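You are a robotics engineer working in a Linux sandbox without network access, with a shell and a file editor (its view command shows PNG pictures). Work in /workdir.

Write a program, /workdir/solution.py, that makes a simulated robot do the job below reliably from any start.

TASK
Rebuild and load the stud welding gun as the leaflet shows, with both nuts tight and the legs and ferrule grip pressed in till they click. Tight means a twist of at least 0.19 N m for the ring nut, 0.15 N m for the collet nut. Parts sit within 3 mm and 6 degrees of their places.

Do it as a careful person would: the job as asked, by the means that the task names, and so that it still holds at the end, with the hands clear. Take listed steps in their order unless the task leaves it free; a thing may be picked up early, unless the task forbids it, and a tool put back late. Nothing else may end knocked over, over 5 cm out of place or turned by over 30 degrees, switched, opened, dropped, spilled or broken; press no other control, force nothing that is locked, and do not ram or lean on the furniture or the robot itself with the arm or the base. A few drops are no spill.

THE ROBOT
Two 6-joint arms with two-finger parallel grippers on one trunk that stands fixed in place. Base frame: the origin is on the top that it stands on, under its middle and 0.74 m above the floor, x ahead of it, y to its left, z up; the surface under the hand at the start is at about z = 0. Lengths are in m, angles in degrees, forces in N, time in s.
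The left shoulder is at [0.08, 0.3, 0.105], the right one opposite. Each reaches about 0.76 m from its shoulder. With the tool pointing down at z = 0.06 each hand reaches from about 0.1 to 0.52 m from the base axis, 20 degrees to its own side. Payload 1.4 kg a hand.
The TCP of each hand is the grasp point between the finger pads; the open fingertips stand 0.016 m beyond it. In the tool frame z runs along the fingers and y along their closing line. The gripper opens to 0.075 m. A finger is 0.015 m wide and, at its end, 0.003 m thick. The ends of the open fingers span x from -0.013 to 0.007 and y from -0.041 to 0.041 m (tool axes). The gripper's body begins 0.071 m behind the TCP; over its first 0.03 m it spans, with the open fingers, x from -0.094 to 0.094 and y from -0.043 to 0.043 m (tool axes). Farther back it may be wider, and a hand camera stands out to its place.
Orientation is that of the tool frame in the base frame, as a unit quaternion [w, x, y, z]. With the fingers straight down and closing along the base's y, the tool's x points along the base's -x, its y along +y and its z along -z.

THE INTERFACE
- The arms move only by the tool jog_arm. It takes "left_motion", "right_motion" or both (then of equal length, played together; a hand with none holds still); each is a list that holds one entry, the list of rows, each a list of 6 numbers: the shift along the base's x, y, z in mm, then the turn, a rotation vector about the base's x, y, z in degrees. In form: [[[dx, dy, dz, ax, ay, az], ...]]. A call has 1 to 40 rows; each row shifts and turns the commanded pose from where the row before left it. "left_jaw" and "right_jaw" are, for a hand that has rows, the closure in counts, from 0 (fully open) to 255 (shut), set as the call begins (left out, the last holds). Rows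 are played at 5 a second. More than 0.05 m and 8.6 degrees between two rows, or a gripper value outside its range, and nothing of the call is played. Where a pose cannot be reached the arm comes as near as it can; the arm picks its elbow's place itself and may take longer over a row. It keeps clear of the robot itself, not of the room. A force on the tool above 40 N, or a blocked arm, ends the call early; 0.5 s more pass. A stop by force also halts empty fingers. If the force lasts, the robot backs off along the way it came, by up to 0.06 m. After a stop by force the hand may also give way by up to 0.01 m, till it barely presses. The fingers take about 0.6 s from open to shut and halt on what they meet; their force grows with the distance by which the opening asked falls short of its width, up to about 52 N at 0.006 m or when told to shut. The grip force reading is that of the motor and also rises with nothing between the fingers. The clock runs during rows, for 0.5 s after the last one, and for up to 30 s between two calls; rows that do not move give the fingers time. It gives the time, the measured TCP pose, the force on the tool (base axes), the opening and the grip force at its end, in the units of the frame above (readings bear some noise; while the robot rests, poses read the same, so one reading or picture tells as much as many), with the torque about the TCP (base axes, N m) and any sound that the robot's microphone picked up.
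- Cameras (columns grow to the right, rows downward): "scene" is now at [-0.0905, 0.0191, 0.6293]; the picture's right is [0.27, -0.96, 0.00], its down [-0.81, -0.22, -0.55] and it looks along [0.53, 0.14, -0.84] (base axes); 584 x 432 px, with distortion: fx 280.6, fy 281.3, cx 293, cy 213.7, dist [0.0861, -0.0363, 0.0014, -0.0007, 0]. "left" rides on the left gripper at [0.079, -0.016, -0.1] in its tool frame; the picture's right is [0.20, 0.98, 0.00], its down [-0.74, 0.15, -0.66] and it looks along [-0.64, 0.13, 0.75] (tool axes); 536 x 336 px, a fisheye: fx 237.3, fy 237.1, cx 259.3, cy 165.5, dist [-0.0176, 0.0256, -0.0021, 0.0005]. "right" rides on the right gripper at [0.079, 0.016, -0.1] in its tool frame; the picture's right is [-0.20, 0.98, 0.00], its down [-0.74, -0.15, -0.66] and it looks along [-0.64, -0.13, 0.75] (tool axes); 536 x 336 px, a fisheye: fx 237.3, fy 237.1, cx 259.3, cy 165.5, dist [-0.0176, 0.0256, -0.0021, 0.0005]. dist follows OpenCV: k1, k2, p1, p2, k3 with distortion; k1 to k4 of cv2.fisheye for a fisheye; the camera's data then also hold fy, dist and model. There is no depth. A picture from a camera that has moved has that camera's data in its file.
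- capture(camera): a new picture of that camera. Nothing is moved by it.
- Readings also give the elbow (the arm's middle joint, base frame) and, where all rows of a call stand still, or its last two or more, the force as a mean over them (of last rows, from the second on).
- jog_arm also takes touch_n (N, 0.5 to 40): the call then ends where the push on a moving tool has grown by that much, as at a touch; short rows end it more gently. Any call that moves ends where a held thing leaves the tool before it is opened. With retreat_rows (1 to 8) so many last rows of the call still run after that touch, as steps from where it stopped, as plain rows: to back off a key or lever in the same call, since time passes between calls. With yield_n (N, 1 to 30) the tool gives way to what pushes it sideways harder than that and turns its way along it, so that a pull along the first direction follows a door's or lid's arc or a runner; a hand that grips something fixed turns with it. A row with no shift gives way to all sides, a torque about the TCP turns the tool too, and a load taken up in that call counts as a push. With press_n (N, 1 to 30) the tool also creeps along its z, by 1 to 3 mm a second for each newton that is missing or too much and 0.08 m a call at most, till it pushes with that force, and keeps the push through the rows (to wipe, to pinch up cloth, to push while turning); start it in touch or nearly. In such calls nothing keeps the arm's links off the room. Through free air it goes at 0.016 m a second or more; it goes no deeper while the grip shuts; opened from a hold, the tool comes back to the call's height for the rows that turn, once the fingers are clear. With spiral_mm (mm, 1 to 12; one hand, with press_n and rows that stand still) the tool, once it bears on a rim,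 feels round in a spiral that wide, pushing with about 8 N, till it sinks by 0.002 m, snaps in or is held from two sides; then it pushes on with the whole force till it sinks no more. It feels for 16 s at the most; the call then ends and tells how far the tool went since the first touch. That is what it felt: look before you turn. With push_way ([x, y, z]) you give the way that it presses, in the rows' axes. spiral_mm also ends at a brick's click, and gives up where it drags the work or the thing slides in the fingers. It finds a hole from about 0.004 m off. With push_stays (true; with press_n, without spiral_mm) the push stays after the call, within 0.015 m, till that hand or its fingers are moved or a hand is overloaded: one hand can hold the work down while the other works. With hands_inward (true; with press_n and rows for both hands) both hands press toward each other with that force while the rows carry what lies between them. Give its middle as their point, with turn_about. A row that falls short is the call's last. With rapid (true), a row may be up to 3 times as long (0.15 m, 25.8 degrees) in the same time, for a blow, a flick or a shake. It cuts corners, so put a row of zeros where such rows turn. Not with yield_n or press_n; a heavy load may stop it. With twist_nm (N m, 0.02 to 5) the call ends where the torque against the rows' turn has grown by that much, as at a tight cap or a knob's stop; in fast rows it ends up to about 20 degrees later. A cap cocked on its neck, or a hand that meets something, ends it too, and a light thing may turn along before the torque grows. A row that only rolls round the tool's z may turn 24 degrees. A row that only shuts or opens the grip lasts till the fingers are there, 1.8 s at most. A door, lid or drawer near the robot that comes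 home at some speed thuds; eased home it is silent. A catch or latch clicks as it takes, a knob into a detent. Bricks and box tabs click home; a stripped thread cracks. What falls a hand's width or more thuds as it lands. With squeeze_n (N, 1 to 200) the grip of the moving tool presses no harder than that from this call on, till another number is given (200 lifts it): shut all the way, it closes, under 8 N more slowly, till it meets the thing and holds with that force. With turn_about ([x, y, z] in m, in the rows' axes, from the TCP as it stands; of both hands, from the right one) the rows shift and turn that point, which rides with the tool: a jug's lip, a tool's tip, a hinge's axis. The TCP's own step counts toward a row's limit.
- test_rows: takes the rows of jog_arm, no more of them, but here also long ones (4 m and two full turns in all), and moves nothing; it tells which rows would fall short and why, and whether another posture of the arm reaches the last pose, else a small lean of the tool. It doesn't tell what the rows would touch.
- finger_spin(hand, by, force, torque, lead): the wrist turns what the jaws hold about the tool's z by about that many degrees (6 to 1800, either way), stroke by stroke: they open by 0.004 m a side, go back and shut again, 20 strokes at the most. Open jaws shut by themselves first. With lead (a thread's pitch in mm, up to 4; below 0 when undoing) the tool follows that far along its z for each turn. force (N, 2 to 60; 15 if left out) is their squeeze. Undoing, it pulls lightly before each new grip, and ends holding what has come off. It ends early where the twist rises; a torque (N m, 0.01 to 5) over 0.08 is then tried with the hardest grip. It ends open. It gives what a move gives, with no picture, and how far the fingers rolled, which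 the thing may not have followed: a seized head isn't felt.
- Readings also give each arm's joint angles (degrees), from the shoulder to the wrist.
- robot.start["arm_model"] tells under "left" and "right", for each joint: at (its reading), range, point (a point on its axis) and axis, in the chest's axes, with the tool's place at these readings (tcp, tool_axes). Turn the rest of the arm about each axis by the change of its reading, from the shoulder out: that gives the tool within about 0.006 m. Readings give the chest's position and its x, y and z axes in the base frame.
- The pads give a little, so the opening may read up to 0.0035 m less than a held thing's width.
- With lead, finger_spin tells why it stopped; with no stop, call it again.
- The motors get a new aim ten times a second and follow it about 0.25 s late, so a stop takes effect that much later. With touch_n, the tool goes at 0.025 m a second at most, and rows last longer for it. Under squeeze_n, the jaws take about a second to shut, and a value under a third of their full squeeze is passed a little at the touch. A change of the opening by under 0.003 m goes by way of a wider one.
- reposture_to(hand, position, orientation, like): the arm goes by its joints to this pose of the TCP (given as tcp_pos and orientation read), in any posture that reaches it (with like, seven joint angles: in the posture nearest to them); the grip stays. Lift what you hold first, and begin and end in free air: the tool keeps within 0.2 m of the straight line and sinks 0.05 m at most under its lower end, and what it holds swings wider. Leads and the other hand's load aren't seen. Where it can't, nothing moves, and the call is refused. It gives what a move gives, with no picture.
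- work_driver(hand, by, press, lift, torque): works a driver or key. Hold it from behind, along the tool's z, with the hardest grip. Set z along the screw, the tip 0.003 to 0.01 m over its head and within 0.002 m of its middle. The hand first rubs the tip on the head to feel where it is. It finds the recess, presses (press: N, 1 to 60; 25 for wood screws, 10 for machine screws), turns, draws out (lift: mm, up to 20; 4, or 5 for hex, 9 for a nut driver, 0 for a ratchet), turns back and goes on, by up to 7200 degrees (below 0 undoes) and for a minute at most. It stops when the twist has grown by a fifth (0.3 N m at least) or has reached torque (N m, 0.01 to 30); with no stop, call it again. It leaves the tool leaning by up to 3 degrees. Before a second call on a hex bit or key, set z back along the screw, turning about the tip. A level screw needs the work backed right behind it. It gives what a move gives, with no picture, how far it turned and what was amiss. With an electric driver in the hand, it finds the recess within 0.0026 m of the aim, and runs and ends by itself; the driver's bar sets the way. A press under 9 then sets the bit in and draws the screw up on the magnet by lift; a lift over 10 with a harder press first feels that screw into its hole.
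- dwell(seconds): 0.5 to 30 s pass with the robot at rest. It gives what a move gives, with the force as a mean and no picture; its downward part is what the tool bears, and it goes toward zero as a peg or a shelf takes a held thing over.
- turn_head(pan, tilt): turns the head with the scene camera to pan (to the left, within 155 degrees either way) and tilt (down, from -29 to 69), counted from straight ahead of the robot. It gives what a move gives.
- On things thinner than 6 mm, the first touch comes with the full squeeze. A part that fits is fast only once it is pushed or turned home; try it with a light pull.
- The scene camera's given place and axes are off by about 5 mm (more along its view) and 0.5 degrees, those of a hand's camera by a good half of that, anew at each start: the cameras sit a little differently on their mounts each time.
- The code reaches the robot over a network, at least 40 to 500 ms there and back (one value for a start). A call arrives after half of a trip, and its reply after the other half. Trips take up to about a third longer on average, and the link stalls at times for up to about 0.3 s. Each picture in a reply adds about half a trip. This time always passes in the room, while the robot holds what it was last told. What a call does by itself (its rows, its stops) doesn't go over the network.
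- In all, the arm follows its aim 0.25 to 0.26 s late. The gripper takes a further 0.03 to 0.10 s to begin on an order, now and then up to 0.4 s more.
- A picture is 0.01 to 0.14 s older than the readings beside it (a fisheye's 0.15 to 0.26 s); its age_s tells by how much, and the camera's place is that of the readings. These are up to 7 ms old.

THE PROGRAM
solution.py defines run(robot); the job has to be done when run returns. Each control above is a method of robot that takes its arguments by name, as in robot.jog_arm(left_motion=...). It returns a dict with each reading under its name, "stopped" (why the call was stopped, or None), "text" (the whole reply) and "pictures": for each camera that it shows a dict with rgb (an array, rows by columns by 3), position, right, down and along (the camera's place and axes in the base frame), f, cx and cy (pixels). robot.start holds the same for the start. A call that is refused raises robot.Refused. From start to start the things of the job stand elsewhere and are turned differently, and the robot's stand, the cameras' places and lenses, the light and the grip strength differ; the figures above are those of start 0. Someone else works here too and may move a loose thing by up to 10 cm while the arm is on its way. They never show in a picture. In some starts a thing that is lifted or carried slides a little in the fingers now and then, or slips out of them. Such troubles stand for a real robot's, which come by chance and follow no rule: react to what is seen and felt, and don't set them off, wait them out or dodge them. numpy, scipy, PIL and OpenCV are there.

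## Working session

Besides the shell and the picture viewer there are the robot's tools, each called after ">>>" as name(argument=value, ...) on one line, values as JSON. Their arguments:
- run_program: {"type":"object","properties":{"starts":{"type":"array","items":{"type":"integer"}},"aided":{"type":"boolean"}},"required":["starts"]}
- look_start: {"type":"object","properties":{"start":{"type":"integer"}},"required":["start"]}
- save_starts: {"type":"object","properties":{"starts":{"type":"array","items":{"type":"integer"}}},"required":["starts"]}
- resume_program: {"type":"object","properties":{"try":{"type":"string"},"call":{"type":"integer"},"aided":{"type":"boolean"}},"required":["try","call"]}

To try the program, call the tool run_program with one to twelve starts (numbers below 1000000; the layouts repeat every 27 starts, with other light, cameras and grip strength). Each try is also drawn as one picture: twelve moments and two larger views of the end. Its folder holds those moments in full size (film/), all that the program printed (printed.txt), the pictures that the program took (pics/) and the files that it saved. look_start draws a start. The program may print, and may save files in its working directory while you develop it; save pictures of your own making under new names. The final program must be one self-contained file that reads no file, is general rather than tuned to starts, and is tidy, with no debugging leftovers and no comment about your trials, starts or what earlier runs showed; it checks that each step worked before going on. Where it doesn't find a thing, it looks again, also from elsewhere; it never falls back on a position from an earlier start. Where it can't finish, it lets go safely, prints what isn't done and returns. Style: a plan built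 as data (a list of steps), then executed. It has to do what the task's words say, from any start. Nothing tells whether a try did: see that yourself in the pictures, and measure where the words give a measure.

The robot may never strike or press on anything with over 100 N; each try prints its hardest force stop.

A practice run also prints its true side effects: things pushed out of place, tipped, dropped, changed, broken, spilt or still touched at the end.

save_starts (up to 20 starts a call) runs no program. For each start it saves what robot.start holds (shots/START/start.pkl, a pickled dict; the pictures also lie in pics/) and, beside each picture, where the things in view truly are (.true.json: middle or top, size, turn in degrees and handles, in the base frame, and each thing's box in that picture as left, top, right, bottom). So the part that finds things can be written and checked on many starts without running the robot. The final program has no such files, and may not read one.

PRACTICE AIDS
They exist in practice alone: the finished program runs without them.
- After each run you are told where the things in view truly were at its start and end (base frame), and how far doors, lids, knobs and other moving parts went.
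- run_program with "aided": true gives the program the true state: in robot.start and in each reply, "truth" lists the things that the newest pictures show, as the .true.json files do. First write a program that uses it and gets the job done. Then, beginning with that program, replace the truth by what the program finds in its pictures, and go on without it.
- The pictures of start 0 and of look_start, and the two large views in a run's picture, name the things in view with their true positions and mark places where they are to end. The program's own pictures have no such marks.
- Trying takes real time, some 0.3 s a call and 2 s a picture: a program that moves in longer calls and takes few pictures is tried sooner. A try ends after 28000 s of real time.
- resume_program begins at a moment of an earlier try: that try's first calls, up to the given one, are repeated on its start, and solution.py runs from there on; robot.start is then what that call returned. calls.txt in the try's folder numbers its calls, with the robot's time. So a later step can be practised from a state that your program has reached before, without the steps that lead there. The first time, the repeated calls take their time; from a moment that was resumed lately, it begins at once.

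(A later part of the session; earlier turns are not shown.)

```bash
cd /workdir; cat src/arm.py src/sight.py src/space.py
```

```text
from things import *

# ---------------------------------------------------------------- moving the arms


class Trouble(Exception):
    """A step did not work out; it may be tried again."""


@contextmanager
def undone_by(undo):
    """Gets the hand out of the way before a trouble is passed on."""
    try:
        yield
    except Trouble:
        with suppress(Trouble):
            undo()
        raise


def read_pose(reply, side):
    w, x, y, z = reply[side + "_orientation"]
    return pose(np.array(reply[side + "_tcp_pos"]) * 1000, Rotation.from_quat([x, y, z, w]).as_matrix())


def read_joints(reply, side):
    """The joint angles, sharpened with the more finely read position of the TCP."""
    a, sign = reply[side + "_joint angles"], 1 if side == "right" else -1
    q = np.array([sign * a[0], a[1], a[3] - 90, a[4] - 90, sign * (90 - a[5]), -sign * a[6]])
    J = joint_rates(side, q)[:3]
    miss = read_pose(reply, side)[:3, 3] - forward(side, q)[:3, 3]
    return q + J.T @ np.linalg.solve(J @ J.T + 2 * np.eye(3), miss)


class Arm:
    """One arm with soft, sticky joints: its aim has to lead it by the joints' friction."""

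    STIFFNESS = np.array([80.0, 80, 80, 10, 10, 10]) * 1000 * RAD ** 2
    FRICTION_PER_SAG = np.array([0, 1.4, 0, 0, 0, 0])
    FULL_WIDTH = 75.0
    BLOCKED = 1.9

    def __init__(self, rig, side, wrist):
        self.rig, self.side, self.wrist = rig, side, wrist
        self.command = read_pose(rig.reply, side)
        self.friction = np.array([0.3, 0.2, 0.52, 0.4, 0.33, 0.4])
        self.bias = np.zeros(6)
        self.load = None
        self.read(rig.reply)

    def read(self, reply):
        self.joints = read_joints(reply, self.side)
        self.width = reply[self.side + "_width"] * 1000
        self.wrist.move(self.joints)

    @property
    def pose(self):
        return self.wrist.pose

    @property
    def aim(self):
        return inverse(self.side, self.command)

    @property
    def strain(self):
        """How far each joint is pushed back from its aim."""
        return self.aim - self.joints - self.bias

    def give(self, force, torque=(0, 0, 0), point=None):
        """The lead of the joints that makes the hand exert this force (N) and torque (N m)."""
        point = None if point is None else point - self.wrist.offsets[6:]
        rates = joint_rates(self.side, self.joints + self.wrist.offsets[:6], point)
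        return rates.T @ np.concatenate([force, np.multiply(torque, 1000 * RAD)]) / self.STIFFNESS

    def play(self, aims, width=None, rest=1, **options):
        """Sends the joint aims as rows; tells whether all were played."""
        goals = [self.command]
        for aim in aims:
            goals += straight(goals[-1], forward(self.side, aim.clip(*LIMITS[self.side] + [[0.7], [-0.7]])), 45, 8)
        goals = goals[1:] + goals[-1:] * rest
        if width is not None:
            options[self.side + "_jaw"] = round(255 * float(np.clip(1 - width / self.FULL_WIDTH, 0, 1)))
        while goals:
            batch, goals = goals[:40], goals[40:]
            rows = [[*map(float, b[:3, 3] - a[:3, 3]), *map(float, rotvec(b[:3, :3] @ a[:3, :3].T))]
                    for a, b in zip([self.command] + batch, batch)]
            reply = self.rig.call("jog_arm", **{self.side + "_motion": [rows]}, **options)
            self.command = batch[-1]
            if reply["stopped"] or any("out of reach" in key for key in reply):
                self.command = read_pose(reply, self.side)
                if "now the measured one" not in (reply["stopped"] or ""):
                    self.restart()
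                return False
        return True

    def restart(self):
        """Aims the arm at where it is, whatever the robot has made of the rows so far."""
        reply, side = self.rig.reply, self.side
        with suppress(Trouble):
            self.rig.call("reposture_to", hand=side, position=reply[side + "_tcp_pos"],
                          orientation=reply[side + "_orientation"], like=reply[side + "_joint angles"])
            self.command, self.bias = read_pose(reply, side), np.zeros(6)

    def follow(self, path, push=0, free=True, **options):
        """Goes through joint angles, leading each joint the way that it is about to turn.

        A free move is to touch nothing; it fails where the joints end far from their goal."""
        start, path = self.joints, np.array(path)
        steps = np.diff(np.vstack([start, path]), axis=0)
        ways = np.sign(steps) * np.minimum(np.abs(steps) * len(path) / 0.12, 1) ** 2
        friction = self.friction + self.FRICTION_PER_SAG * np.abs(sag(self.side, path))
        done = self.play(path + ways * friction + self.bias + push, **options)
        if done and free and np.abs(path[-1] - self.joints).max() > self.BLOCKED:
            self.restart()
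            return False
        if done and free:
            miss = (path[-1] - self.joints).clip(-0.6, 0.6) * (np.abs(ways[-1]) == 1)
            self.bias += 0.4 * miss
            self.friction = (self.friction + 0.15 * miss * ways[-1]).clip(0.05, 1.2)
        return done

    def must_follow(self, path, **options):
        """Follows a path; a free move that ends just short of its goal gets a second try."""
        done = self.follow(path, **options)
        if not done and options.get("free", True) and np.abs(path[-1] - self.joints).max() < 6:
            done = not self.rig.reply["stopped"] and self.follow(between(self.joints, path[-1], 1.5))
        if not done:
            raise Trouble(f"the {self.side} arm was stopped")

    def joints_along(self, poses):
        path = self.wrist.joints_for(np.array(poses))
        if joint_room(self.side, path).min() < 0:
            raise Trouble(f"the {self.side} arm cannot reach that far")
        return path

    def glide(self, goal, mm=10.0, degrees=4.0, **options):
        """Goes straight to a true pose of the tool, so far per row."""
        self.must_follow(self.joints_along(straight(self.pose, goal, mm, degrees)), **options)

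    def settle(self, goal, tolerance, point=(0, 0, 0), tries=2):
        """Brings a point of the tool to where the goal has it, and tells the way that it still has to go.

        The wrist makes the finest steps; the tolerance grows with each try."""
        for slack in tolerance * (1 + 0.3 * np.arange(tries)):
            miss = apply(goal, point) - apply(self.pose, point)
            askew = norm(rotvec(inv(self.pose) @ goal))
            if norm(miss * [1, 1, 0.5]) < slack and askew < 0.6 + slack:
                break
            step = self.joints_along([goal])[0] - self.joints
            level = joint_rates(self.side, self.joints, apply(forward(self.side, self.joints), point))[:2]
            still = np.abs(step) < [0.25, 0.15, 0.15, 0, 0, 0.4]
            wrist = level[:, 3:5]
            step[3:5] += wrist.T @ np.linalg.solve(wrist @ wrist.T + 0.5 * np.eye(2), level @ (step * still))
            self.must_follow(between(self.joints, self.joints + step * ~still, 1.5))
        return apply(goal, point) - apply(self.pose, point)

    def relax(self, **options):
        """Takes all strain off the joints, where they are."""
        return self.play([self.joints + self.bias], **options)

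    def open_to(self, width):
        self.play([], width=width, rest=2, squeeze_n=200)

    def grip(self, force):
        self.play([], width=0, rest=3, squeeze_n=force)


class Rig:
    """The robot: passes calls on, and keeps the arms' readings and whether a catch was last heard to take."""

    def __init__(self, robot, belief):
        self.robot, self.reply, self.clicked = robot, robot.start, False
        self.arms = {side: Arm(self, side, Wrist(belief, side)) for side in SIDES}

    def call(self, control, **arguments):
        try:
            self.reply = getattr(self.robot, control)(**arguments)
        except self.robot.Refused as refusal:
            raise Trouble(f"{control} was refused: {refusal}") from refusal
        for arm in self.arms.values():
            arm.read(self.reply)
        return self.listen(self.reply)

    def listen(self, reply):
        for sound in re.findall("snap|pop", str([value for key, value in reply.items() if "heard" in key])):
            self.clicked = sound == "snap"
        return reply

    def picture(self, camera):
        return Picture(self.listen(self.robot.capture(camera=camera))["pictures"][camera])
from arm import *

# ---------------------------------------------------------------- measuring in pictures

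FIXED = [1e-3] * 6
WORK_AREA = np.array([(x, y, 0.0) for x in range(-60, 661, 15) for y in range(-690, 691, 15)
                      if 110 < np.hypot(x - 60, abs(y) - 300) < 590 and np.hypot(x, y) > 70])


def upright(mm, degrees=0.0):
    """The doubt about something that is known to stand on the table."""
    return [mm, mm, 0.15, 0.1, 0.1, max(degrees, 1e-3)]


class Body(Frame):
    """A rigid thing with a known shape; it counts only once it has been found. Arms give it a berth."""

    tint, berth = None, 0

    def __init__(self, belief, name, shape, T=None):
        super().__init__(belief, np.eye(4) if T is None else T, FIXED)
        self.name, self.shape, self.found = name, shape, T is not None
        corners = np.concatenate([solid.corners for solid in shape])
        self.low, self.high = corners.min(0), corners.max(0)
        self.middle, self.radius = (self.low + self.high) / 2, norm(self.high - self.low) / 2

    def put(self, T, sigma, parent=None):
        super().put(T, sigma, parent)
        self.found = True

    def distance(self, points):
        local = apply(inv(self.pose), points)
        gaps = np.linalg.norm(np.maximum(np.maximum(self.low - local, local - self.high), 0), axis=1)
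        near = np.flatnonzero(gaps < 90)
        gaps[near] = np.min([solid.distance(local[near]) for solid in self.shape], axis=0)
        return gaps


class View:
    """One picture, and the measuring of bodies by their edges in it."""

    def __init__(self, world, name, picture):
        self.world, self.name, self.picture = world, name, picture
        self.camera = world.cameras[name]
        self.hands = {side: hand_shape(side, arm.width) for side, arm in world.arms.items()}
        self.hand_poses = {side: arm.pose for side, arm in world.arms.items() if side != name}
        self.balls = np.concatenate([balls for side, arm in world.arms.items() for balls in
                                     arm_balls(arm.wrist, arm.joints, body_balls(side)[-4:])[:1 if side == name else None]])
        pixels, shown = self.shows(WORK_AREA)
        world.table_colours[name] = picture.calibrate(pixels[shown], world.table_colours.get(name))

    def shows(self, points):
        """The pixels of points of the base frame, and which of the points are in plain view."""
        local = apply(inv(self.camera.pose), points)
        pixels = self.picture.project(local)
        shown = (local[:, 2] > 10) & self.picture.shows(pixels)
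        shown[shown] = ~hidden(local[shown], self.in_front())
        return pixels, shown

    def uncovered(self, *but):
        """For each pixel how free it is (from 0 to 1) of all known things but these and the wall."""
        width, height = map(int, self.picture.size)
        pixels = np.mgrid[1:height:3, 1:width:3][::-1].transpose(1, 2, 0).astype(float)
        covered = hidden(3000 * self.picture.ray(pixels).reshape(-1, 3), self.in_front(None, 0, self.world.wall, *but))
        return cv2.resize(np.float32(~covered.reshape(pixels.shape[:2]) & self.picture.shows(pixels)), (width, height))

    def in_front(self, point=None, radius=0.0, *but):
        """All shapes but these that may hide a ball at the point (or anything), with their poses in the camera."""
        back = inv(self.camera.pose)
        others = [other for other in self.world.bodies if other.found and other not in but]
        if point is not None:
            middle = apply(back, point)
            ray, reach = unit(middle), norm(middle) + radius

            def crosses(other):
                centre = apply(back @ other.pose, other.middle)
                return norm(centre - ray * np.clip(centre @ ray, 0, reach)) < other.radius + radius

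            others = filter(crosses, others)
        return ([(other.shape, back @ other.pose) for other in others]
                + [(shape, back @ self.hand_poses.get(side, self.world.arms[side].pose))
                   for side, shape in self.hands.items()]
                + [([Balls(self.balls)], back)])

    def fit(self, shape, predicted, doubt, covers, tint=None):
        """The pose near the predicted one that lays the shape on the picture's edges."""
        outline = Outline(self.picture, shape, predicted, covers, tint)
        if len(outline) < 12:
            return None
        starts, flow = [predicted], outline.flow(predicted)
        if np.einsum("nij,jk,nik->", flow, doubt, flow) / len(outline) > 1:
            starts.append(predicted @ twist(outline.search(predicted, doubt)))

        def refined(T, edges=outline):
            for i, blur in enumerate((1.5, 1.2, 1.0, 0.8, 0.8)):
                if i % 2 == 0 and T is not predicted:
                    edges = Outline(self.picture, shape, T, covers, tint)
                    if len(edges) < 12:
                        return None
                weights, values, trust = edges.equations(T, blur)
                values = values + weights @ untwist(inv(predicted) @ T)
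                error = doubt @ weights.T @ np.linalg.solve(weights @ doubt @ weights.T + np.eye(6), values)
                T = predicted @ twist(error)
            return Fit(T, weights, values, trust, edges.contrast(T), edges)

        return max(filter(None, map(refined, starts)), key=lambda fit: fit.merit, default=None)

    def find(self, body, extra=0, change=np.eye(4)):
        """Fits a body where it is believed to be, or after a change of its pose, with extra doubt."""
        T, back = self.world.belief.relative(self.camera, body)[0] @ change, adjoint(inv(change))
        doubt = back @ self.world.belief.doubt(self.camera, body) @ back.T + extra
        return self.fit(body.shape, T, doubt, self.in_front(apply(body.pose, body.middle), body.radius, body), body.tint)

    def measure(self, body, least=0.4, play=True):
        """Sharpens the belief with the body's edges; tells whether it was seen about where expected.

        With play, a poor fit is tried again as if the camera's wrist had given."""
        fit = self.find(body) if body.found else None
        if fit is None:
            return False
        wrist = self.camera.parent
        if play and fit.merit < 0.9 and self.name in SIDES and wrist is not body.parent:
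            wider = self.find(body, spread(wrist.PLAY, inv(body.pose) @ wrist.pose))
            if wider is not None and wider.merit > max(fit.merit + 0.12, least + 0.15):
                wrist.loosen(wrist.PLAY)
                fit = wider
        if fit.merit >= least:
            self.world.belief.fuse(self.camera, body, fit.weights, fit.values)
        return fit.merit >= least

    def measure_fingers(self):
        belief, wrist = self.world.belief, self.camera.parent
        fit = self.fit(self.hands[self.name], inv(self.camera.local), belief.doubt(self.camera, wrist), [])
        if fit is not None and fit.trust > 0.3:
            belief.fuse(self.camera, wrist, fit.weights, fit.values)


@dataclass
class Fit:
    """A measured pose in a camera, its equations, and how well edges and tint agree with it."""
    pose: np.ndarray
    weights: np.ndarray
    values: np.ndarray
    trust: float
    contrast: float
    outline: Outline

    @property
    def merit(self):
        return self.trust + 0.5 * max(self.contrast, 0)


def arm_balls(wrist, q, tool_balls=None):
    """For each link, and for the tool, its balls in the base frame at joint angles (..., 6)."""
    poses = link_poses(wrist.side, wrist.bent(q))
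    groups = []
    for i, balls in enumerate([*LINK_BALLS, *([] if tool_balls is None else [tool_balls])]):
        balls, T = np.asarray(balls, float), poses[..., i, :, :]
        centres = balls[:, :3] @ np.swapaxes(T[..., :3, :3], -1, -2) + T[..., None, :3, 3] + wrist.offsets[6:]
        groups.append(np.concatenate([centres, np.broadcast_to(balls[:, 3:], centres.shape[:-1] + (1,))], -1))
    return groups
from sight import *

# ---------------------------------------------------------------- keeping clear


def ball_gaps(a, b):
    """The smallest gap between the balls a (n, i, 4) and b (n or 1, j, 4)."""
    squares = ((a[..., :3] ** 2).sum(-1)[:, :, None] + (b[..., :3] ** 2).sum(-1)[:, None]
               - 2 * a[..., :3] @ np.swapaxes(b[..., :3], 1, 2))
    return (np.sqrt(squares.clip(0)) - a[:, :, None, 3] - b[:, None, :, 3]).min((1, 2))


def load_balls(body, T):
    """Balls that enclose a body held at T in the tool."""
    size = body.high - body.low
    axis = int(size.argmax())
    radius = np.sort(size)[1] / 2
    steps = np.linspace(radius * 0.6, size[axis] - radius * 0.6, int(size[axis] / radius)) - size[axis] / 2
    centres = body.middle + steps[:, None] * np.eye(3)[axis]
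    return np.column_stack([apply(T, centres), np.full(len(steps), radius * 1.1)])


def outline_balls(arm, q):
    """For joint angles (n, 6) the balls that roughly enclose the arm down to its fingertips."""
    hand = np.vstack([body_balls(arm.side)[-4:], (-66, 0, -80, 48), (-20, 0, -75, 50), (-10, 0, -35, 48), (0, 0, 0, 40)])
    return np.concatenate(arm_balls(arm.wrist, np.nan_to_num(q), hand), 1)


class Space:
    """The room that one arm has, with its fingers open so wide and a load in them."""

    KEEP_OUT = box((20, 100), (191, 409), (0, 56))
    UNSEEN = 45

    def __init__(self, world, arm, width, load=None, ignore=(), alone=False):
        self.arm, self.alone = arm, alone
        body, fingers = body_balls(arm.side), finger_balls(width)
        self.tool = np.vstack([body, fingers, *([] if load is None else [load_balls(*load)])])
        self.fine, self.guarded = len(self.tool) - len(body), np.vstack([body - (0, 0, 0, 8), fingers[::2]])
        self.bodies = [body for body in world.bodies
                       if body.found and body not in ignore and not isinstance(body.parent, Wrist)]
        other = world.other(arm)
        self.other = outline_balls(other, other.joints[None])[:, :len(LINK_BALLS[0]) if alone else None]

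    def foot_gaps(self, q):
        """The gap between the hand as it is read and the room round the arms' feet, which the robot keeps it out of."""
        T = forward(self.arm.side, q)
        centres = (self.guarded[:, :3] @ np.swapaxes(T[:, :3, :3], 1, 2) + T[:, None, :3, 3]).reshape(-1, 3)
        centres[:, 1] = np.abs(centres[:, 1])
        return (self.KEEP_OUT.distance(centres).reshape(len(q), -1) - self.guarded[:, 3]).min(1)

    def gaps(self, q):
        """For joint angles (n, 6) the margins (n, 8) of the fingers and load, of the rest of the arm to things,
        table, arm feet, itself and the other arm, of the joints, and the hand's lowest height."""
        groups = arm_balls(self.arm.wrist, np.nan_to_num(q), self.tool)
        balls, hand = np.concatenate(groups[1:], 1), np.concatenate(groups[3:], 1)
        flat = balls.reshape(-1, 4)
        near = (np.min([body.distance(flat[:, :3]) - body.berth for body in self.bodies], 0) - flat[:, 3]).reshape(len(q), -1)
        heights = hand[..., 2] - hand[..., 3]
        itself = np.minimum(ball_gaps(hand, groups[0]) - 14, ball_gaps(hand, groups[1]) + 8)
        return np.stack([near[:, -self.fine:].min(1), near[:, :-self.fine].min(1), heights[:, :-self.fine].min(1),
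                         self.foot_gaps(np.nan_to_num(q)), itself, ball_gaps(balls, self.other) - (22 if self.alone else 30),
                         joint_room(self.arm.side, q) * 8, heights.min(1)], 1)

    def margins(self, q):
        """The gaps on the way, where things may stand unseen on the table."""
        return self.gaps(q) - self.UNSEEN * np.eye(8)[-1]

    def room(self, q):
        return self.margins(q).min(1)

    def meets_other(self, q):
        return self.gaps(q[None])[0, 5] < 0

    def path(self, goal, wanted):
        """Joint angles that lead from where the arm is to the goal, or None."""
        ends = np.array([self.arm.joints, goal])
        scale = np.array([1.0, 1, 1, 0.6, 0.45, 0.25])
        spare = self.margins(ends) - 2

        def free(a, b):
            q = np.array(between(a, b, 1.6 / scale))
            away = np.linalg.norm((q[:, None] - ends) * scale, axis=2)
            needed = np.minimum(wanted, (spare + 0.7 * away[..., None]).min(1))
            return all((self.margins(q[i]) >= needed[i]).all() for i in (slice(len(q) // 2 % 5, None, 5), slice(None)))

        def grow(tree, target):
            nodes, parents = tree
            i = int(np.linalg.norm((np.array(nodes) - target) * scale, axis=1).argmin())
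            for q in between(nodes[i], target, 14 / scale):
                if not free(nodes[i], q):
                    return None
                nodes.append(q)
                parents.append(i)
                i = len(nodes) - 1
            return i

        def branch(tree, i):
            return [tree[0][i]] + (branch(tree, tree[1][i]) if i else [])

        if free(*ends):
            return list(ends)
        rng = np.random.default_rng(1)
        trees = ([ends[0]], [0]), ([ends[1]], [0])
        for turn in range(600):
            a, b = trees[turn % 2], trees[1 - turn % 2]
            share = rng.uniform()
            target = share * ends[0] + (1 - share) * ends[1] + rng.normal(size=6) * (10 + turn / 15) * [1, 1, 1, 1, .5, .5]
            size = len(a[0])
            grow(a, target.clip(*LIMITS[self.arm.side]))
            met = grow(b, a[0][-1]) if len(a[0]) > size else None
            if met is not None:
                way = branch(a, len(a[0]) - 1)[::-1] + branch(b, met)[1:]
                return self.shortened(way[::-1] if turn % 2 else way, free)
        return None

    @staticmethod
    def shortened(way, free):
        short = [0]
        while short[-1] < len(way) - 1:
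            short.append(next(j for j in range(len(way) - 1, short[-1], -1)
                              if j == short[-1] + 1 or free(way[short[-1]], way[j])))
        return [way[i] for i in short]


def paced(side, corners):
    """Rows of joint angles along a path's legs, slower where each leg begins and ends."""
    rows = []
    for a, b in zip(corners, corners[1:]):
        poses = forward(side, np.linspace(a, b, 9))
        length = np.linalg.norm(np.diff(poses[:, :3, 3], axis=0), axis=1).sum()
        turn = sum(norm(rotvec(inv(A) @ B)) for A, B in zip(poses, poses[1:]))
        t = np.array(between(0.0, 1.0, 1 / max(length / 26, turn / 5.5, np.abs(b - a).max() / 6, 2)))
        rows += list(a + (b - a) * (t - 0.11 * np.sin(2 * np.pi * t))[:, None])
    return rows
```

```bash
cd /workdir; cat src/world.py src/grasps.py src/travel.py
```

```text
from space import *

# ---------------------------------------------------------------- the bench and what stands on it


@dataclass
class Kind:
    """A kind of part. On the table its edges and tint usually add up to clarity.

    It is held across width, with the fingertips at one of tips over its foot."""
    shape: list
    tint: Tint
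    clarity: float
    height: float
    width: float
    tips: tuple
    squeeze: float = 45
    period: float = 0

    @property
    def faintest(self):
        """The least that edges and tint add up to, as in the shade of a hand."""
        return 0.8 * self.clarity - 0.46


KINDS = {
    "plunge spring": Kind(SPRING, BLUE, 1.4, 22, 17.3, (12, 15.5), 25),
    "gun piston": Kind(PISTON, SILVER, 1.0, 58, 17.6, (36,), period=90),
    "ring nut": Kind(RING_NUT, BLACK, 1.35, 16, 47, (3,)),
    "dust bellows": Kind(BELLOWS, ORANGE, 1.5, 21, 29.5, (5,), 25),
    "stud collet": Kind(COLLET, ORANGE, 1.6, 38, 11.4, (21,), 35),
    "collet nut": Kind(COLLET_NUT, SILVER, 1.3, 16, 26, (3,)),
    "long weld stud": Kind(STUD, SILVER, 1.0, 50, 7.2, (26,)),
    "first gun leg": Kind(LEG, SILVER, 1.0, 118, 9.6, (36, 62, 84)),
    "second gun leg": Kind(LEG, SILVER, 1.0, 118, 9.6, (36, 62, 84)),
    "foot plate": Kind(FOOT_PLATE, BLUE, 1.5, 11, 39.3, (1.8,), period=180),
    "ferrule grip": Kind(GRIP, YELLOW, 1.4, 20, 30, (13,)),
    "ceramic ferrule": Kind(FERRULE, CREAM, 1.05, 16, 16.6, (7.5,), 20),
}
IN_RACK = {"long weld stud": (0, 0, 4), "first gun leg": (0, -50, 4), "second gun leg": (0, -100, 4)}


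class Part(Body):
    def __init__(self, belief, name):
        self.kind = KINDS[name]
        super().__init__(belief, name, self.kind.shape)
        self.seat, self.missed, self.fallen = None, [], False

    @property
    def loose(self):
        return self.found and self.parent is None

    @property
    def lying(self):
        return lean(self.pose) > 45

    @property
    def tint(self):
        """Grey parts show their tint only against the table."""
        return self.kind.tint if self.parent is None or norm(self.kind.tint.hue) > 0.3 else None

    def seat_at(self, T, gun):
        self.seat = T
        self.put(T, FIXED, gun)

    def unsettle(self, mm, degrees):
        """Allows for its lying elsewhere on the table."""
        self.loosen(upright(mm, degrees * bool(self.kind.period or self.lying)), pose(self.middle, self.pose[:3, :3].T))

    def feet(self, T):
        """The points of the part that are lowest at T, toward each of four sides."""
        points = edge_points(self.shape, inv(T)[:3, 3], 1.5)[0]
        return points[(apply(T, points) @ [(0.1, -0.1, 0, 0), (0, 0, 0.1, -0.1), (1, 1, 1, 1)]).argmin(0)]

    def ground(self):
        """Takes in that those feet of a fallen part that are next to the table rest on it."""
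        for foot in sorted(self.feet(self.pose), key=lambda foot: apply(self.pose, foot)[2]):
            gap, up = apply(self.pose, foot)[2] - 0.3, self.pose[2, :3]
            if gap < 3:
                self.belief.fuse(None, self, np.array([[*up, *np.cross(foot, up) * RAD]]) / 0.4, np.array([-gap / 0.4]))

    def strayed(self, T):
        change = untwist(inv(T) @ self.pose)
        return norm(change[:3]) > 14 or norm(change[3:]) > 14

    def lose(self):
        """Keeps only where the part was last known to be."""
        self.put(self.pose, FIXED)
        self.found, self.seat = False, None

    def dismiss(self):
        """Gives up the sighting of a loose part, and trusts another one there less."""
        if self.loose:
            self.missed.append(self.position)
            self.lose()

    def sway(self):
        """Allows for the play that a fitted part has."""
        self.put(self.seat, [0.7, 0.7, 0.3, 0.8, 0.8, 1], self.parent)


class World:
    def __init__(self, robot):
        self.belief = Belief()
        self.rig = Rig(robot, self.belief)
        self.arms = self.rig.arms
        pictures = {name: Picture(data) for name, data in robot.start["pictures"].items()}
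        self.head = Frame(self.belief, pictures["scene"].given, FIXED)
        self.cameras = {"scene": Frame(self.belief, np.eye(4), [4, 4, 6, 0.45, 0.45, 0.45], self.head)}
        for side, arm in self.arms.items():
            mount = inv(read_pose(robot.start, side)) @ pictures[side].given
            self.cameras[side] = Frame(self.belief, mount, [2, 2, 3.5, 0.3, 0.3, 0.3], arm.wrist)
        self.gun, self.rack, self.leaflet, self.wall = (
            Body(self.belief, *entry) for entry in
            (("gun body", GUN), ("rack", RACK), ("leaflet", LEAFLET), ("wall", BACK_WALL)))
        self.parts = {name: Part(self.belief, name) for name in KINDS}
        own = [Body(self.belief, "mast", MAST, np.eye(4))]
        own[0].berth, self.leaflet.berth = 22, -5
        own += [Body(self.belief, "arm foot", ARM_FOOT, pose(SHOULDER[side] * [1, 1, 0])) for side in SIDES]
        self.fixtures = [self.gun, self.rack, self.leaflet, self.wall, *own]
        self.bodies = [*self.fixtures, *self.parts.values()]
        self.setbacks, self.tried = 0, []
        self.table_colours, self.chance = {}, np.ones(len(WORK_AREA))
        self.first_views = {name: View(self, name, picture) for name, picture in pictures.items()}
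        for side in SIDES:
            self.first_views[side].measure_fingers()

    def other(self, arm):
        return self.arms[SIDES[arm.side == "left"]]

    def look(self, camera):
        """Takes a picture and finds the camera's true place from the fixtures that it shows."""
        picture = self.rig.picture(camera)
        if camera == "scene" and norm(rotvec(inv(self.head.pose) @ picture.given)) > 1:
            self.head.put(picture.given, [1, 1, 1, 0.3, 0.3, 0.3])
        view = View(self, camera, picture)
        if camera in SIDES:
            view.measure_fingers()
        for fixture in sorted((self.gun, self.rack), key=lambda body: norm(body.position - view.camera.position)):
            view.measure(fixture)
        return view
from world import *

# ---------------------------------------------------------------- choosing how to hold a part


def holding(tip, yaw, pitch):
    """The tool's pose in the frame of a part whose foot lies tip below the fingertips."""
    R = pointing(yaw, pitch)
    on_axis = R @ (1 + 2.5 * np.clip(pitch / 22, -1, 1), 0, 15.6 - max(pitch - 30, 0) * 0.12)
    lowest = min((R @ (x, 0, 15.6))[2] for x in (-4.5, 7.5))
    return pose((-on_axis[0], -on_axis[1], tip - lowest), R)


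def shallow(tool, kind):
    """Draws a grasp back till the fingertips clear the table that the part lies on."""
    deepest = apply(tool, [(-4.5, 0, 15.6), (7.5, 0, 15.6)])[:, 0].max()
    return shifted(tool, (min(kind.width / 2 - 0.7 - deepest, 0), 0, 0))


def grasps_of(part):
    """The poses of the tool in a part's frame that may hold it, and what each costs."""
    kind = part.kind
    if part.lying:
        found = [(shallow(holding(tip + more, 0, pitch) @ flip, kind), more + abs(80 - pitch) / kind.width)
                 for tip in kind.tips for more in (0, 3) for pitch in range(45, 136, 9)
                 for flip in (np.eye(4), pose((3, 0, 0), rot_z(180)))]
    else:
        yaws = {0: [0], 90: np.arange(0, 90, 15), 180: np.arange(-30, 31, 10)}[kind.period]
        found = [(holding(tip, yaw, pitch), 4 * i + (yaw / 25) ** 2 * (kind.period == 180))
                 for i, tip in enumerate(kind.tips) for yaw in yaws for pitch in range(-15, 61, 5)]
    return tuple(np.array(column) for column in zip(*found))


def spins(kind, T, step):
    """The poses that are the same as T for a part of this kind."""
    return np.array([T @ pose(R=rot_z(a)) for a in np.arange(0, 360, kind.period or step)])


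def posture_costs(space, tools, rise=0, draw=0, spare=2.5):
    """What it costs to have the hand on the way to each tool pose, from rise above and draw behind it."""
    side, shares = space.arm.side, np.linspace(0, 1, 5 if rise else 1)
    ways = tools.reshape(-1, 1, 4, 4).repeat(len(shares), 1)
    across, along = ways[:, 0, :3, 1], ways[:, 0, :3, 2]
    ways[..., :3, 3] += shares[:, None] * (rise * UP - draw * along)[:, None]
    q = space.arm.wrist.joints_for(ways)
    ahead = np.cross(across, UP)
    pitch = np.arctan2((along * ahead).sum(1), -along[:, 2]) / RAD
    outward = unit((ways[:, 0, :3, 3] - SHOULDER[side]) * [1, 1, 0])
    yaw = np.arccos((unit(ahead) * outward).sum(1).clip(-1, 1)) / RAD
    stretch = np.nan_to_num(-q[..., 2].min(1) - 35).clip(0)
    off_axis = np.linalg.norm((ways @ inv(TOOL))[..., :2, 3] - SHOULDER[side][:2], axis=2).min(1)
    room = np.minimum(joint_room(side, q).min(1), (off_axis - 45) / 5)
    costs = (((pitch - 10) / 20) ** 2 + (yaw / 45) ** 2 + (across[:, 2] / 0.15) ** 2 + (stretch / 8) ** 2
             + ((9 - room).clip(0) / 2.2) ** 2)
    costs[(room < max(spare, 0.7)) | (stretch > 34 - 2 * spare) | (costs > 65 - 8 * spare)] = np.inf
    reached = np.flatnonzero(np.isfinite(costs))
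    for start in range(0, len(reached), 60):
        i = reached[start:start + 60]
        gaps = space.gaps(q[i].reshape(-1, 6)).reshape(len(i), len(shares), -1)
        fine, rest = (gaps[..., 0] - 3 * shares).min(1), gaps[..., 1:-1].min((1, 2))
        clear = (fine > 0.6 * spare - 1) & (rest > 3 * spare - 2.5) & (gaps[..., -1].min(1) > 0.4 * spare - 1)
        narrowness = 40 / (fine + 2).clip(1) + 8 * (2.5 - fine).clip(0) + 140 / (rest + 5).clip(1)
        costs[i] += np.where(clear, narrowness, np.inf)
    return costs.reshape(tools.shape[:-2])


def screened(world, arm, tools, target):
    """For each pose of the tool whether a fixture stands between its camera and the target."""
    eyes = tools[..., :3, :3] @ world.cameras[arm.side].local[:3, 3] + tools[..., :3, 3]
    screens = [(body.shape, shifted(body.pose, -target)) for body in world.fixtures if body.found]
    return hidden(eyes.reshape(-1, 3) - target, screens).reshape(eyes.shape[:-1])


@dataclass
class Place:
    """A pose of a part in a frame (None is the table); the hand comes from rise above and draw behind."""
    frame: Body
    local: np.ndarray
    rise: float = 8
    draw: float = 42

    @property
    def pose(self):
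        return self.local if self.frame is None else self.frame.pose @ self.local

    def way_out(self, tool):
        return self.rise * UP - self.draw * tool[:3, 2]


def present_place(part):
    """Where a part is; from the rack or the gun it has to be drawn straight up."""
    if part.parent is None:
        return Place(None, part.pose)
    return Place(None, part.pose, max(part.kind.height - part.kind.tips[0] + 25, 45), 0)


def hold_costs(world, part, arm, place, grasps, opening, spare=2.5, rolls=(0,)):
    """For each grasp the cost of holding the part at the place, and the best of its equal poses there.

    The fingers may tip the part by rolls. Poses cost more that have been tried in vain or give no view of it."""
    space = Space(world, arm, part.kind.width + opening, ignore=[part], alone=True)
    poses = spins(part.kind, place.pose, 10 if len(rolls) == 1 else 5)
    held = (part.kind.tips[-1] + part.kind.height) / 2 * UP
    poses = np.concatenate([poses @ turned(np.eye(4), (roll, 0, 0), held) for roll in rolls])
    tools = poses[:, None] @ grasps
    costs = posture_costs(space, tools, place.rise, place.draw, spare)
    if place.frame is None:
        costs += 25 * screened(world, arm, tools, apply(place.pose, part.middle))
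    for tried in [tool for user, tool in world.tried if user is arm]:
        costs += 12 * np.exp(-(((tools - tried) / [0.5, 0.5, 0.5, 35]) ** 2).sum((-1, -2)))
    return costs.min(0), poses[costs.argmin(0)]


def free_spots(world, part):
    """A few places on the table, clear of all other things, to stand the part, or to lay it if it has fallen."""
    grid = np.array([(x, y, 0.0) for x in range(140, 441, 30) for y in range(-300, 301, 30)])
    gaps = np.min([body.distance(grid + 5 * UP) for body in world.bodies if body.found and body is not part], 0)
    worth = np.minimum(gaps - part.radius, 80) - np.linalg.norm(grid - (240, 0, 0), axis=1) / 8
    worth[gaps < part.radius + 25] = -np.inf
    spots = []
    while len(spots) < 4 and np.isfinite(worth.max()):
        spots.append(grid[worth.argmax()])
        worth[np.linalg.norm(grid - spots[-1], axis=1) < 110] = -np.inf
    yaws = range(0, 180, 45) if part.kind.period == 180 else [0]
    standing = [pose(spot, rot_z(yaw)) for spot in spots for yaw in yaws if part.name not in IN_RACK]
    laid = [pose(spot + part.high[0] * UP, rot_z(yaw) @ rot_y(90)) @ pose(-part.middle)
            for spot in spots[:2] for yaw in range(0, 360, 45) if part.fallen and part.kind.period != 180]
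    return [Place(None, T) for T in standing + laid]


@dataclass
class Move:
    """One carry of a part: the arm, how wide it opens, the tool's pose at both ends, and the place reached."""
    cost: float
    arm: Arm
    width: float
    tool: np.ndarray
    end: np.ndarray
    place: Place


def next_move(world, part, seat):
    """The first move of the best route to the seat: straight there, or by way of a free spot."""
    grasps, base = grasps_of(part)

    def options(place, *terms):
        return {arm: hold_costs(world, part, arm, place, grasps, *terms) for arm in world.arms.values()}

    def carry(here, there, place):
        moves = []
        for arm, (costs, poses) in here.items():
            total = costs + there[arm][0] + base
            i = int(total.argmin())
            moves.append(Move(total[i], arm, part.kind.width + opening, poses[i] @ grasps[i],
                              there[arm][1][i] @ grasps[i], place))
        return min(moves, key=lambda move: move.cost)

    routes, stops = [], []
    for spare, opening, roll, surcharge in (2.5, 12, 0, 0), (1, 8, 5, 16), (0, 6, 10, 22):
        rolls = range(-roll, roll + 1, 5) if part.loose else (0,)
        start, end = options(present_place(part), opening, spare, rolls), options(seat, 7, max(spare, 1.5))
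        moves = [carry(start, end, seat)]
        if moves[0].cost > 36 and not stops:
            stops = [(stop, options(stop, 12, 2.5)) for stop in free_spots(world, part)]
        for stop, midway in stops:
            moves.append(carry(start, midway, stop))
            moves[-1].cost += carry(midway, end, seat).cost + 14
        routes += [(move.cost + surcharge, move) for move in moves]
        cost, best = min(routes, key=lambda route: route[0])
        if cost < 55:
            break
    if not np.isfinite(cost):
        raise Trouble(f"no arm can bring the {part.name} to its place")
    return best
from grasps import *

# ---------------------------------------------------------------- getting there and looking

SIGHT_LINE = rot_y(-27) @ UP
TUCKED = (-35.0, -5, -12, 0, 0)


def travel(world, arm, goal, width=None, shove=True):
    """Takes the arm, with its load, clear of everything to a true pose of the tool; the other may have to make way.

    Empty fingers get to width: they close before the way and open after it."""
    q, other = arm.joints_along([goal])[0], world.other(arm)
    if np.abs(arm.bias).max() > 1.3:
        arm.restart()
    narrow = min(arm.width, width or arm.width)
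    space = Space(world, arm, narrow, None if arm.load is None else (arm.load, arm.load.local))
    unsure = np.sqrt(np.trace(world.belief.doubt(None, arm.wrist)[:3, :3]))
    way = not space.meets_other(q) and (space.path(q, 22 + unsure) or space.path(q, 10 + unsure / 2))
    if way:
        arm.must_follow(paced(arm.side, way), **(dict(width=width, squeeze_n=200) if width == narrow else {}))
        if width is not None and width > narrow + 1:
            arm.open_to(width)
    elif shove and other.load is None:
        park(world, other, shove=False)
        travel(world, arm, goal, width, False)
    else:
        raise Trouble(f"no free way for the {arm.side} arm")


def park(world, arm, turn=15, shove=True):
    """Draws the arm back to its own side, high over the table."""
    outward = 1 if arm.side == "left" else -1
    q = np.array([(outward * (turn + more), *TUCKED) for more in (0, 20, 40, -15)])
    room = Space(world, arm, arm.FULL_WIDTH).room(q)
    if room.max() < 0:
        raise Trouble(f"there is no room for the {arm.side} arm")
    travel(world, arm, arm.wrist.true(q[room.clip(None, 45).argmax()]), shove=shove)


def viewpoints(world, arm, target, pitches, distances):
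    """Poses of the tool whose camera has the target just clear of the fingertips, and their costs."""
    mount = world.cameras[arm.side].local[:3, 3]
    turns = [pointing(yaw, pitch) for yaw in range(0, 360, 12) for pitch in pitches]
    tools = np.array([pose(target - R @ (far * SIGHT_LINE + mount), R) for R in turns for far in distances])
    space = Space(world, arm, arm.FULL_WIDTH, alone=True)
    costs = posture_costs(space, tools)
    tools, costs = tools[np.isfinite(costs)], costs[np.isfinite(costs)]
    if not len(costs):
        raise Trouble(f"the {arm.side} hand cannot look there")
    q = arm.wrist.joints_for(tools)
    costs += 30 * screened(world, arm, tools, target) + np.abs(q - arm.joints).max(1) / 40
    return tools, costs + (30 - space.room(q)).clip(0) / 2


def travel_to_best(world, arm, tools, costs, shove):
    """Takes the open hand to the cheapest of the poses that there is a way to."""
    for _ in range(3):
        best = tools[costs.argmin()]
        with suppress(Trouble):
            if norm(best[:3, 3] - arm.pose[:3, 3]) > 15:
                travel(world, arm, best, arm.FULL_WIDTH, shove)
            return
        costs = costs + 1e3 * (np.linalg.norm(tools[:, :3, 3] - best[:3, 3], axis=1) < 110)
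    raise Trouble(f"no free way for the {arm.side} arm")


def stand_by(world, arm, busy, y=0):
    """Puts the arm where its camera sees the gun at this y from the side, clear of the other hand's poses busy.

    Where there is no such place, it stays."""
    with suppress(Trouble):
        tools, costs = viewpoints(world, arm, apply(world.gun.pose, 165 * UP), (10, 25, 40, 55), (270, 330, 400, 470))
        other = world.other(arm)
        stops = other.wrist.joints_for(np.array(busy))
        way = np.concatenate([np.linspace(a, b, 4) for a, b in zip([other.joints, *stops], stops)])[1:]
        balls = outline_balls(arm, arm.wrist.joints_for(tools))
        gaps = ball_gaps(balls, outline_balls(other, way).reshape(1, -1, 4))
        costs += 3 * (45 - np.minimum(gaps, ball_gaps(balls, outline_balls(other, other.joints[None])))).clip(0)
        sight = unit((world.gun.position - tools[:, :3, 3]) * [1, 1, 0])
        costs += (80 + 25 * min(world.setbacks, 3) - gaps).clip(0) / 2 + 8 * (sight @ np.cross(busy[-1][:3, 1], UP)) ** 2
        costs += 40 * (np.sign(y) * sight @ world.gun.pose[:3, 1] - 0.5).clip(0)
        costs += np.linalg.norm(tools[:, :2, 3] - world.gun.position[:2], axis=1) / 40
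        travel_to_best(world, arm, tools, costs, False)
```

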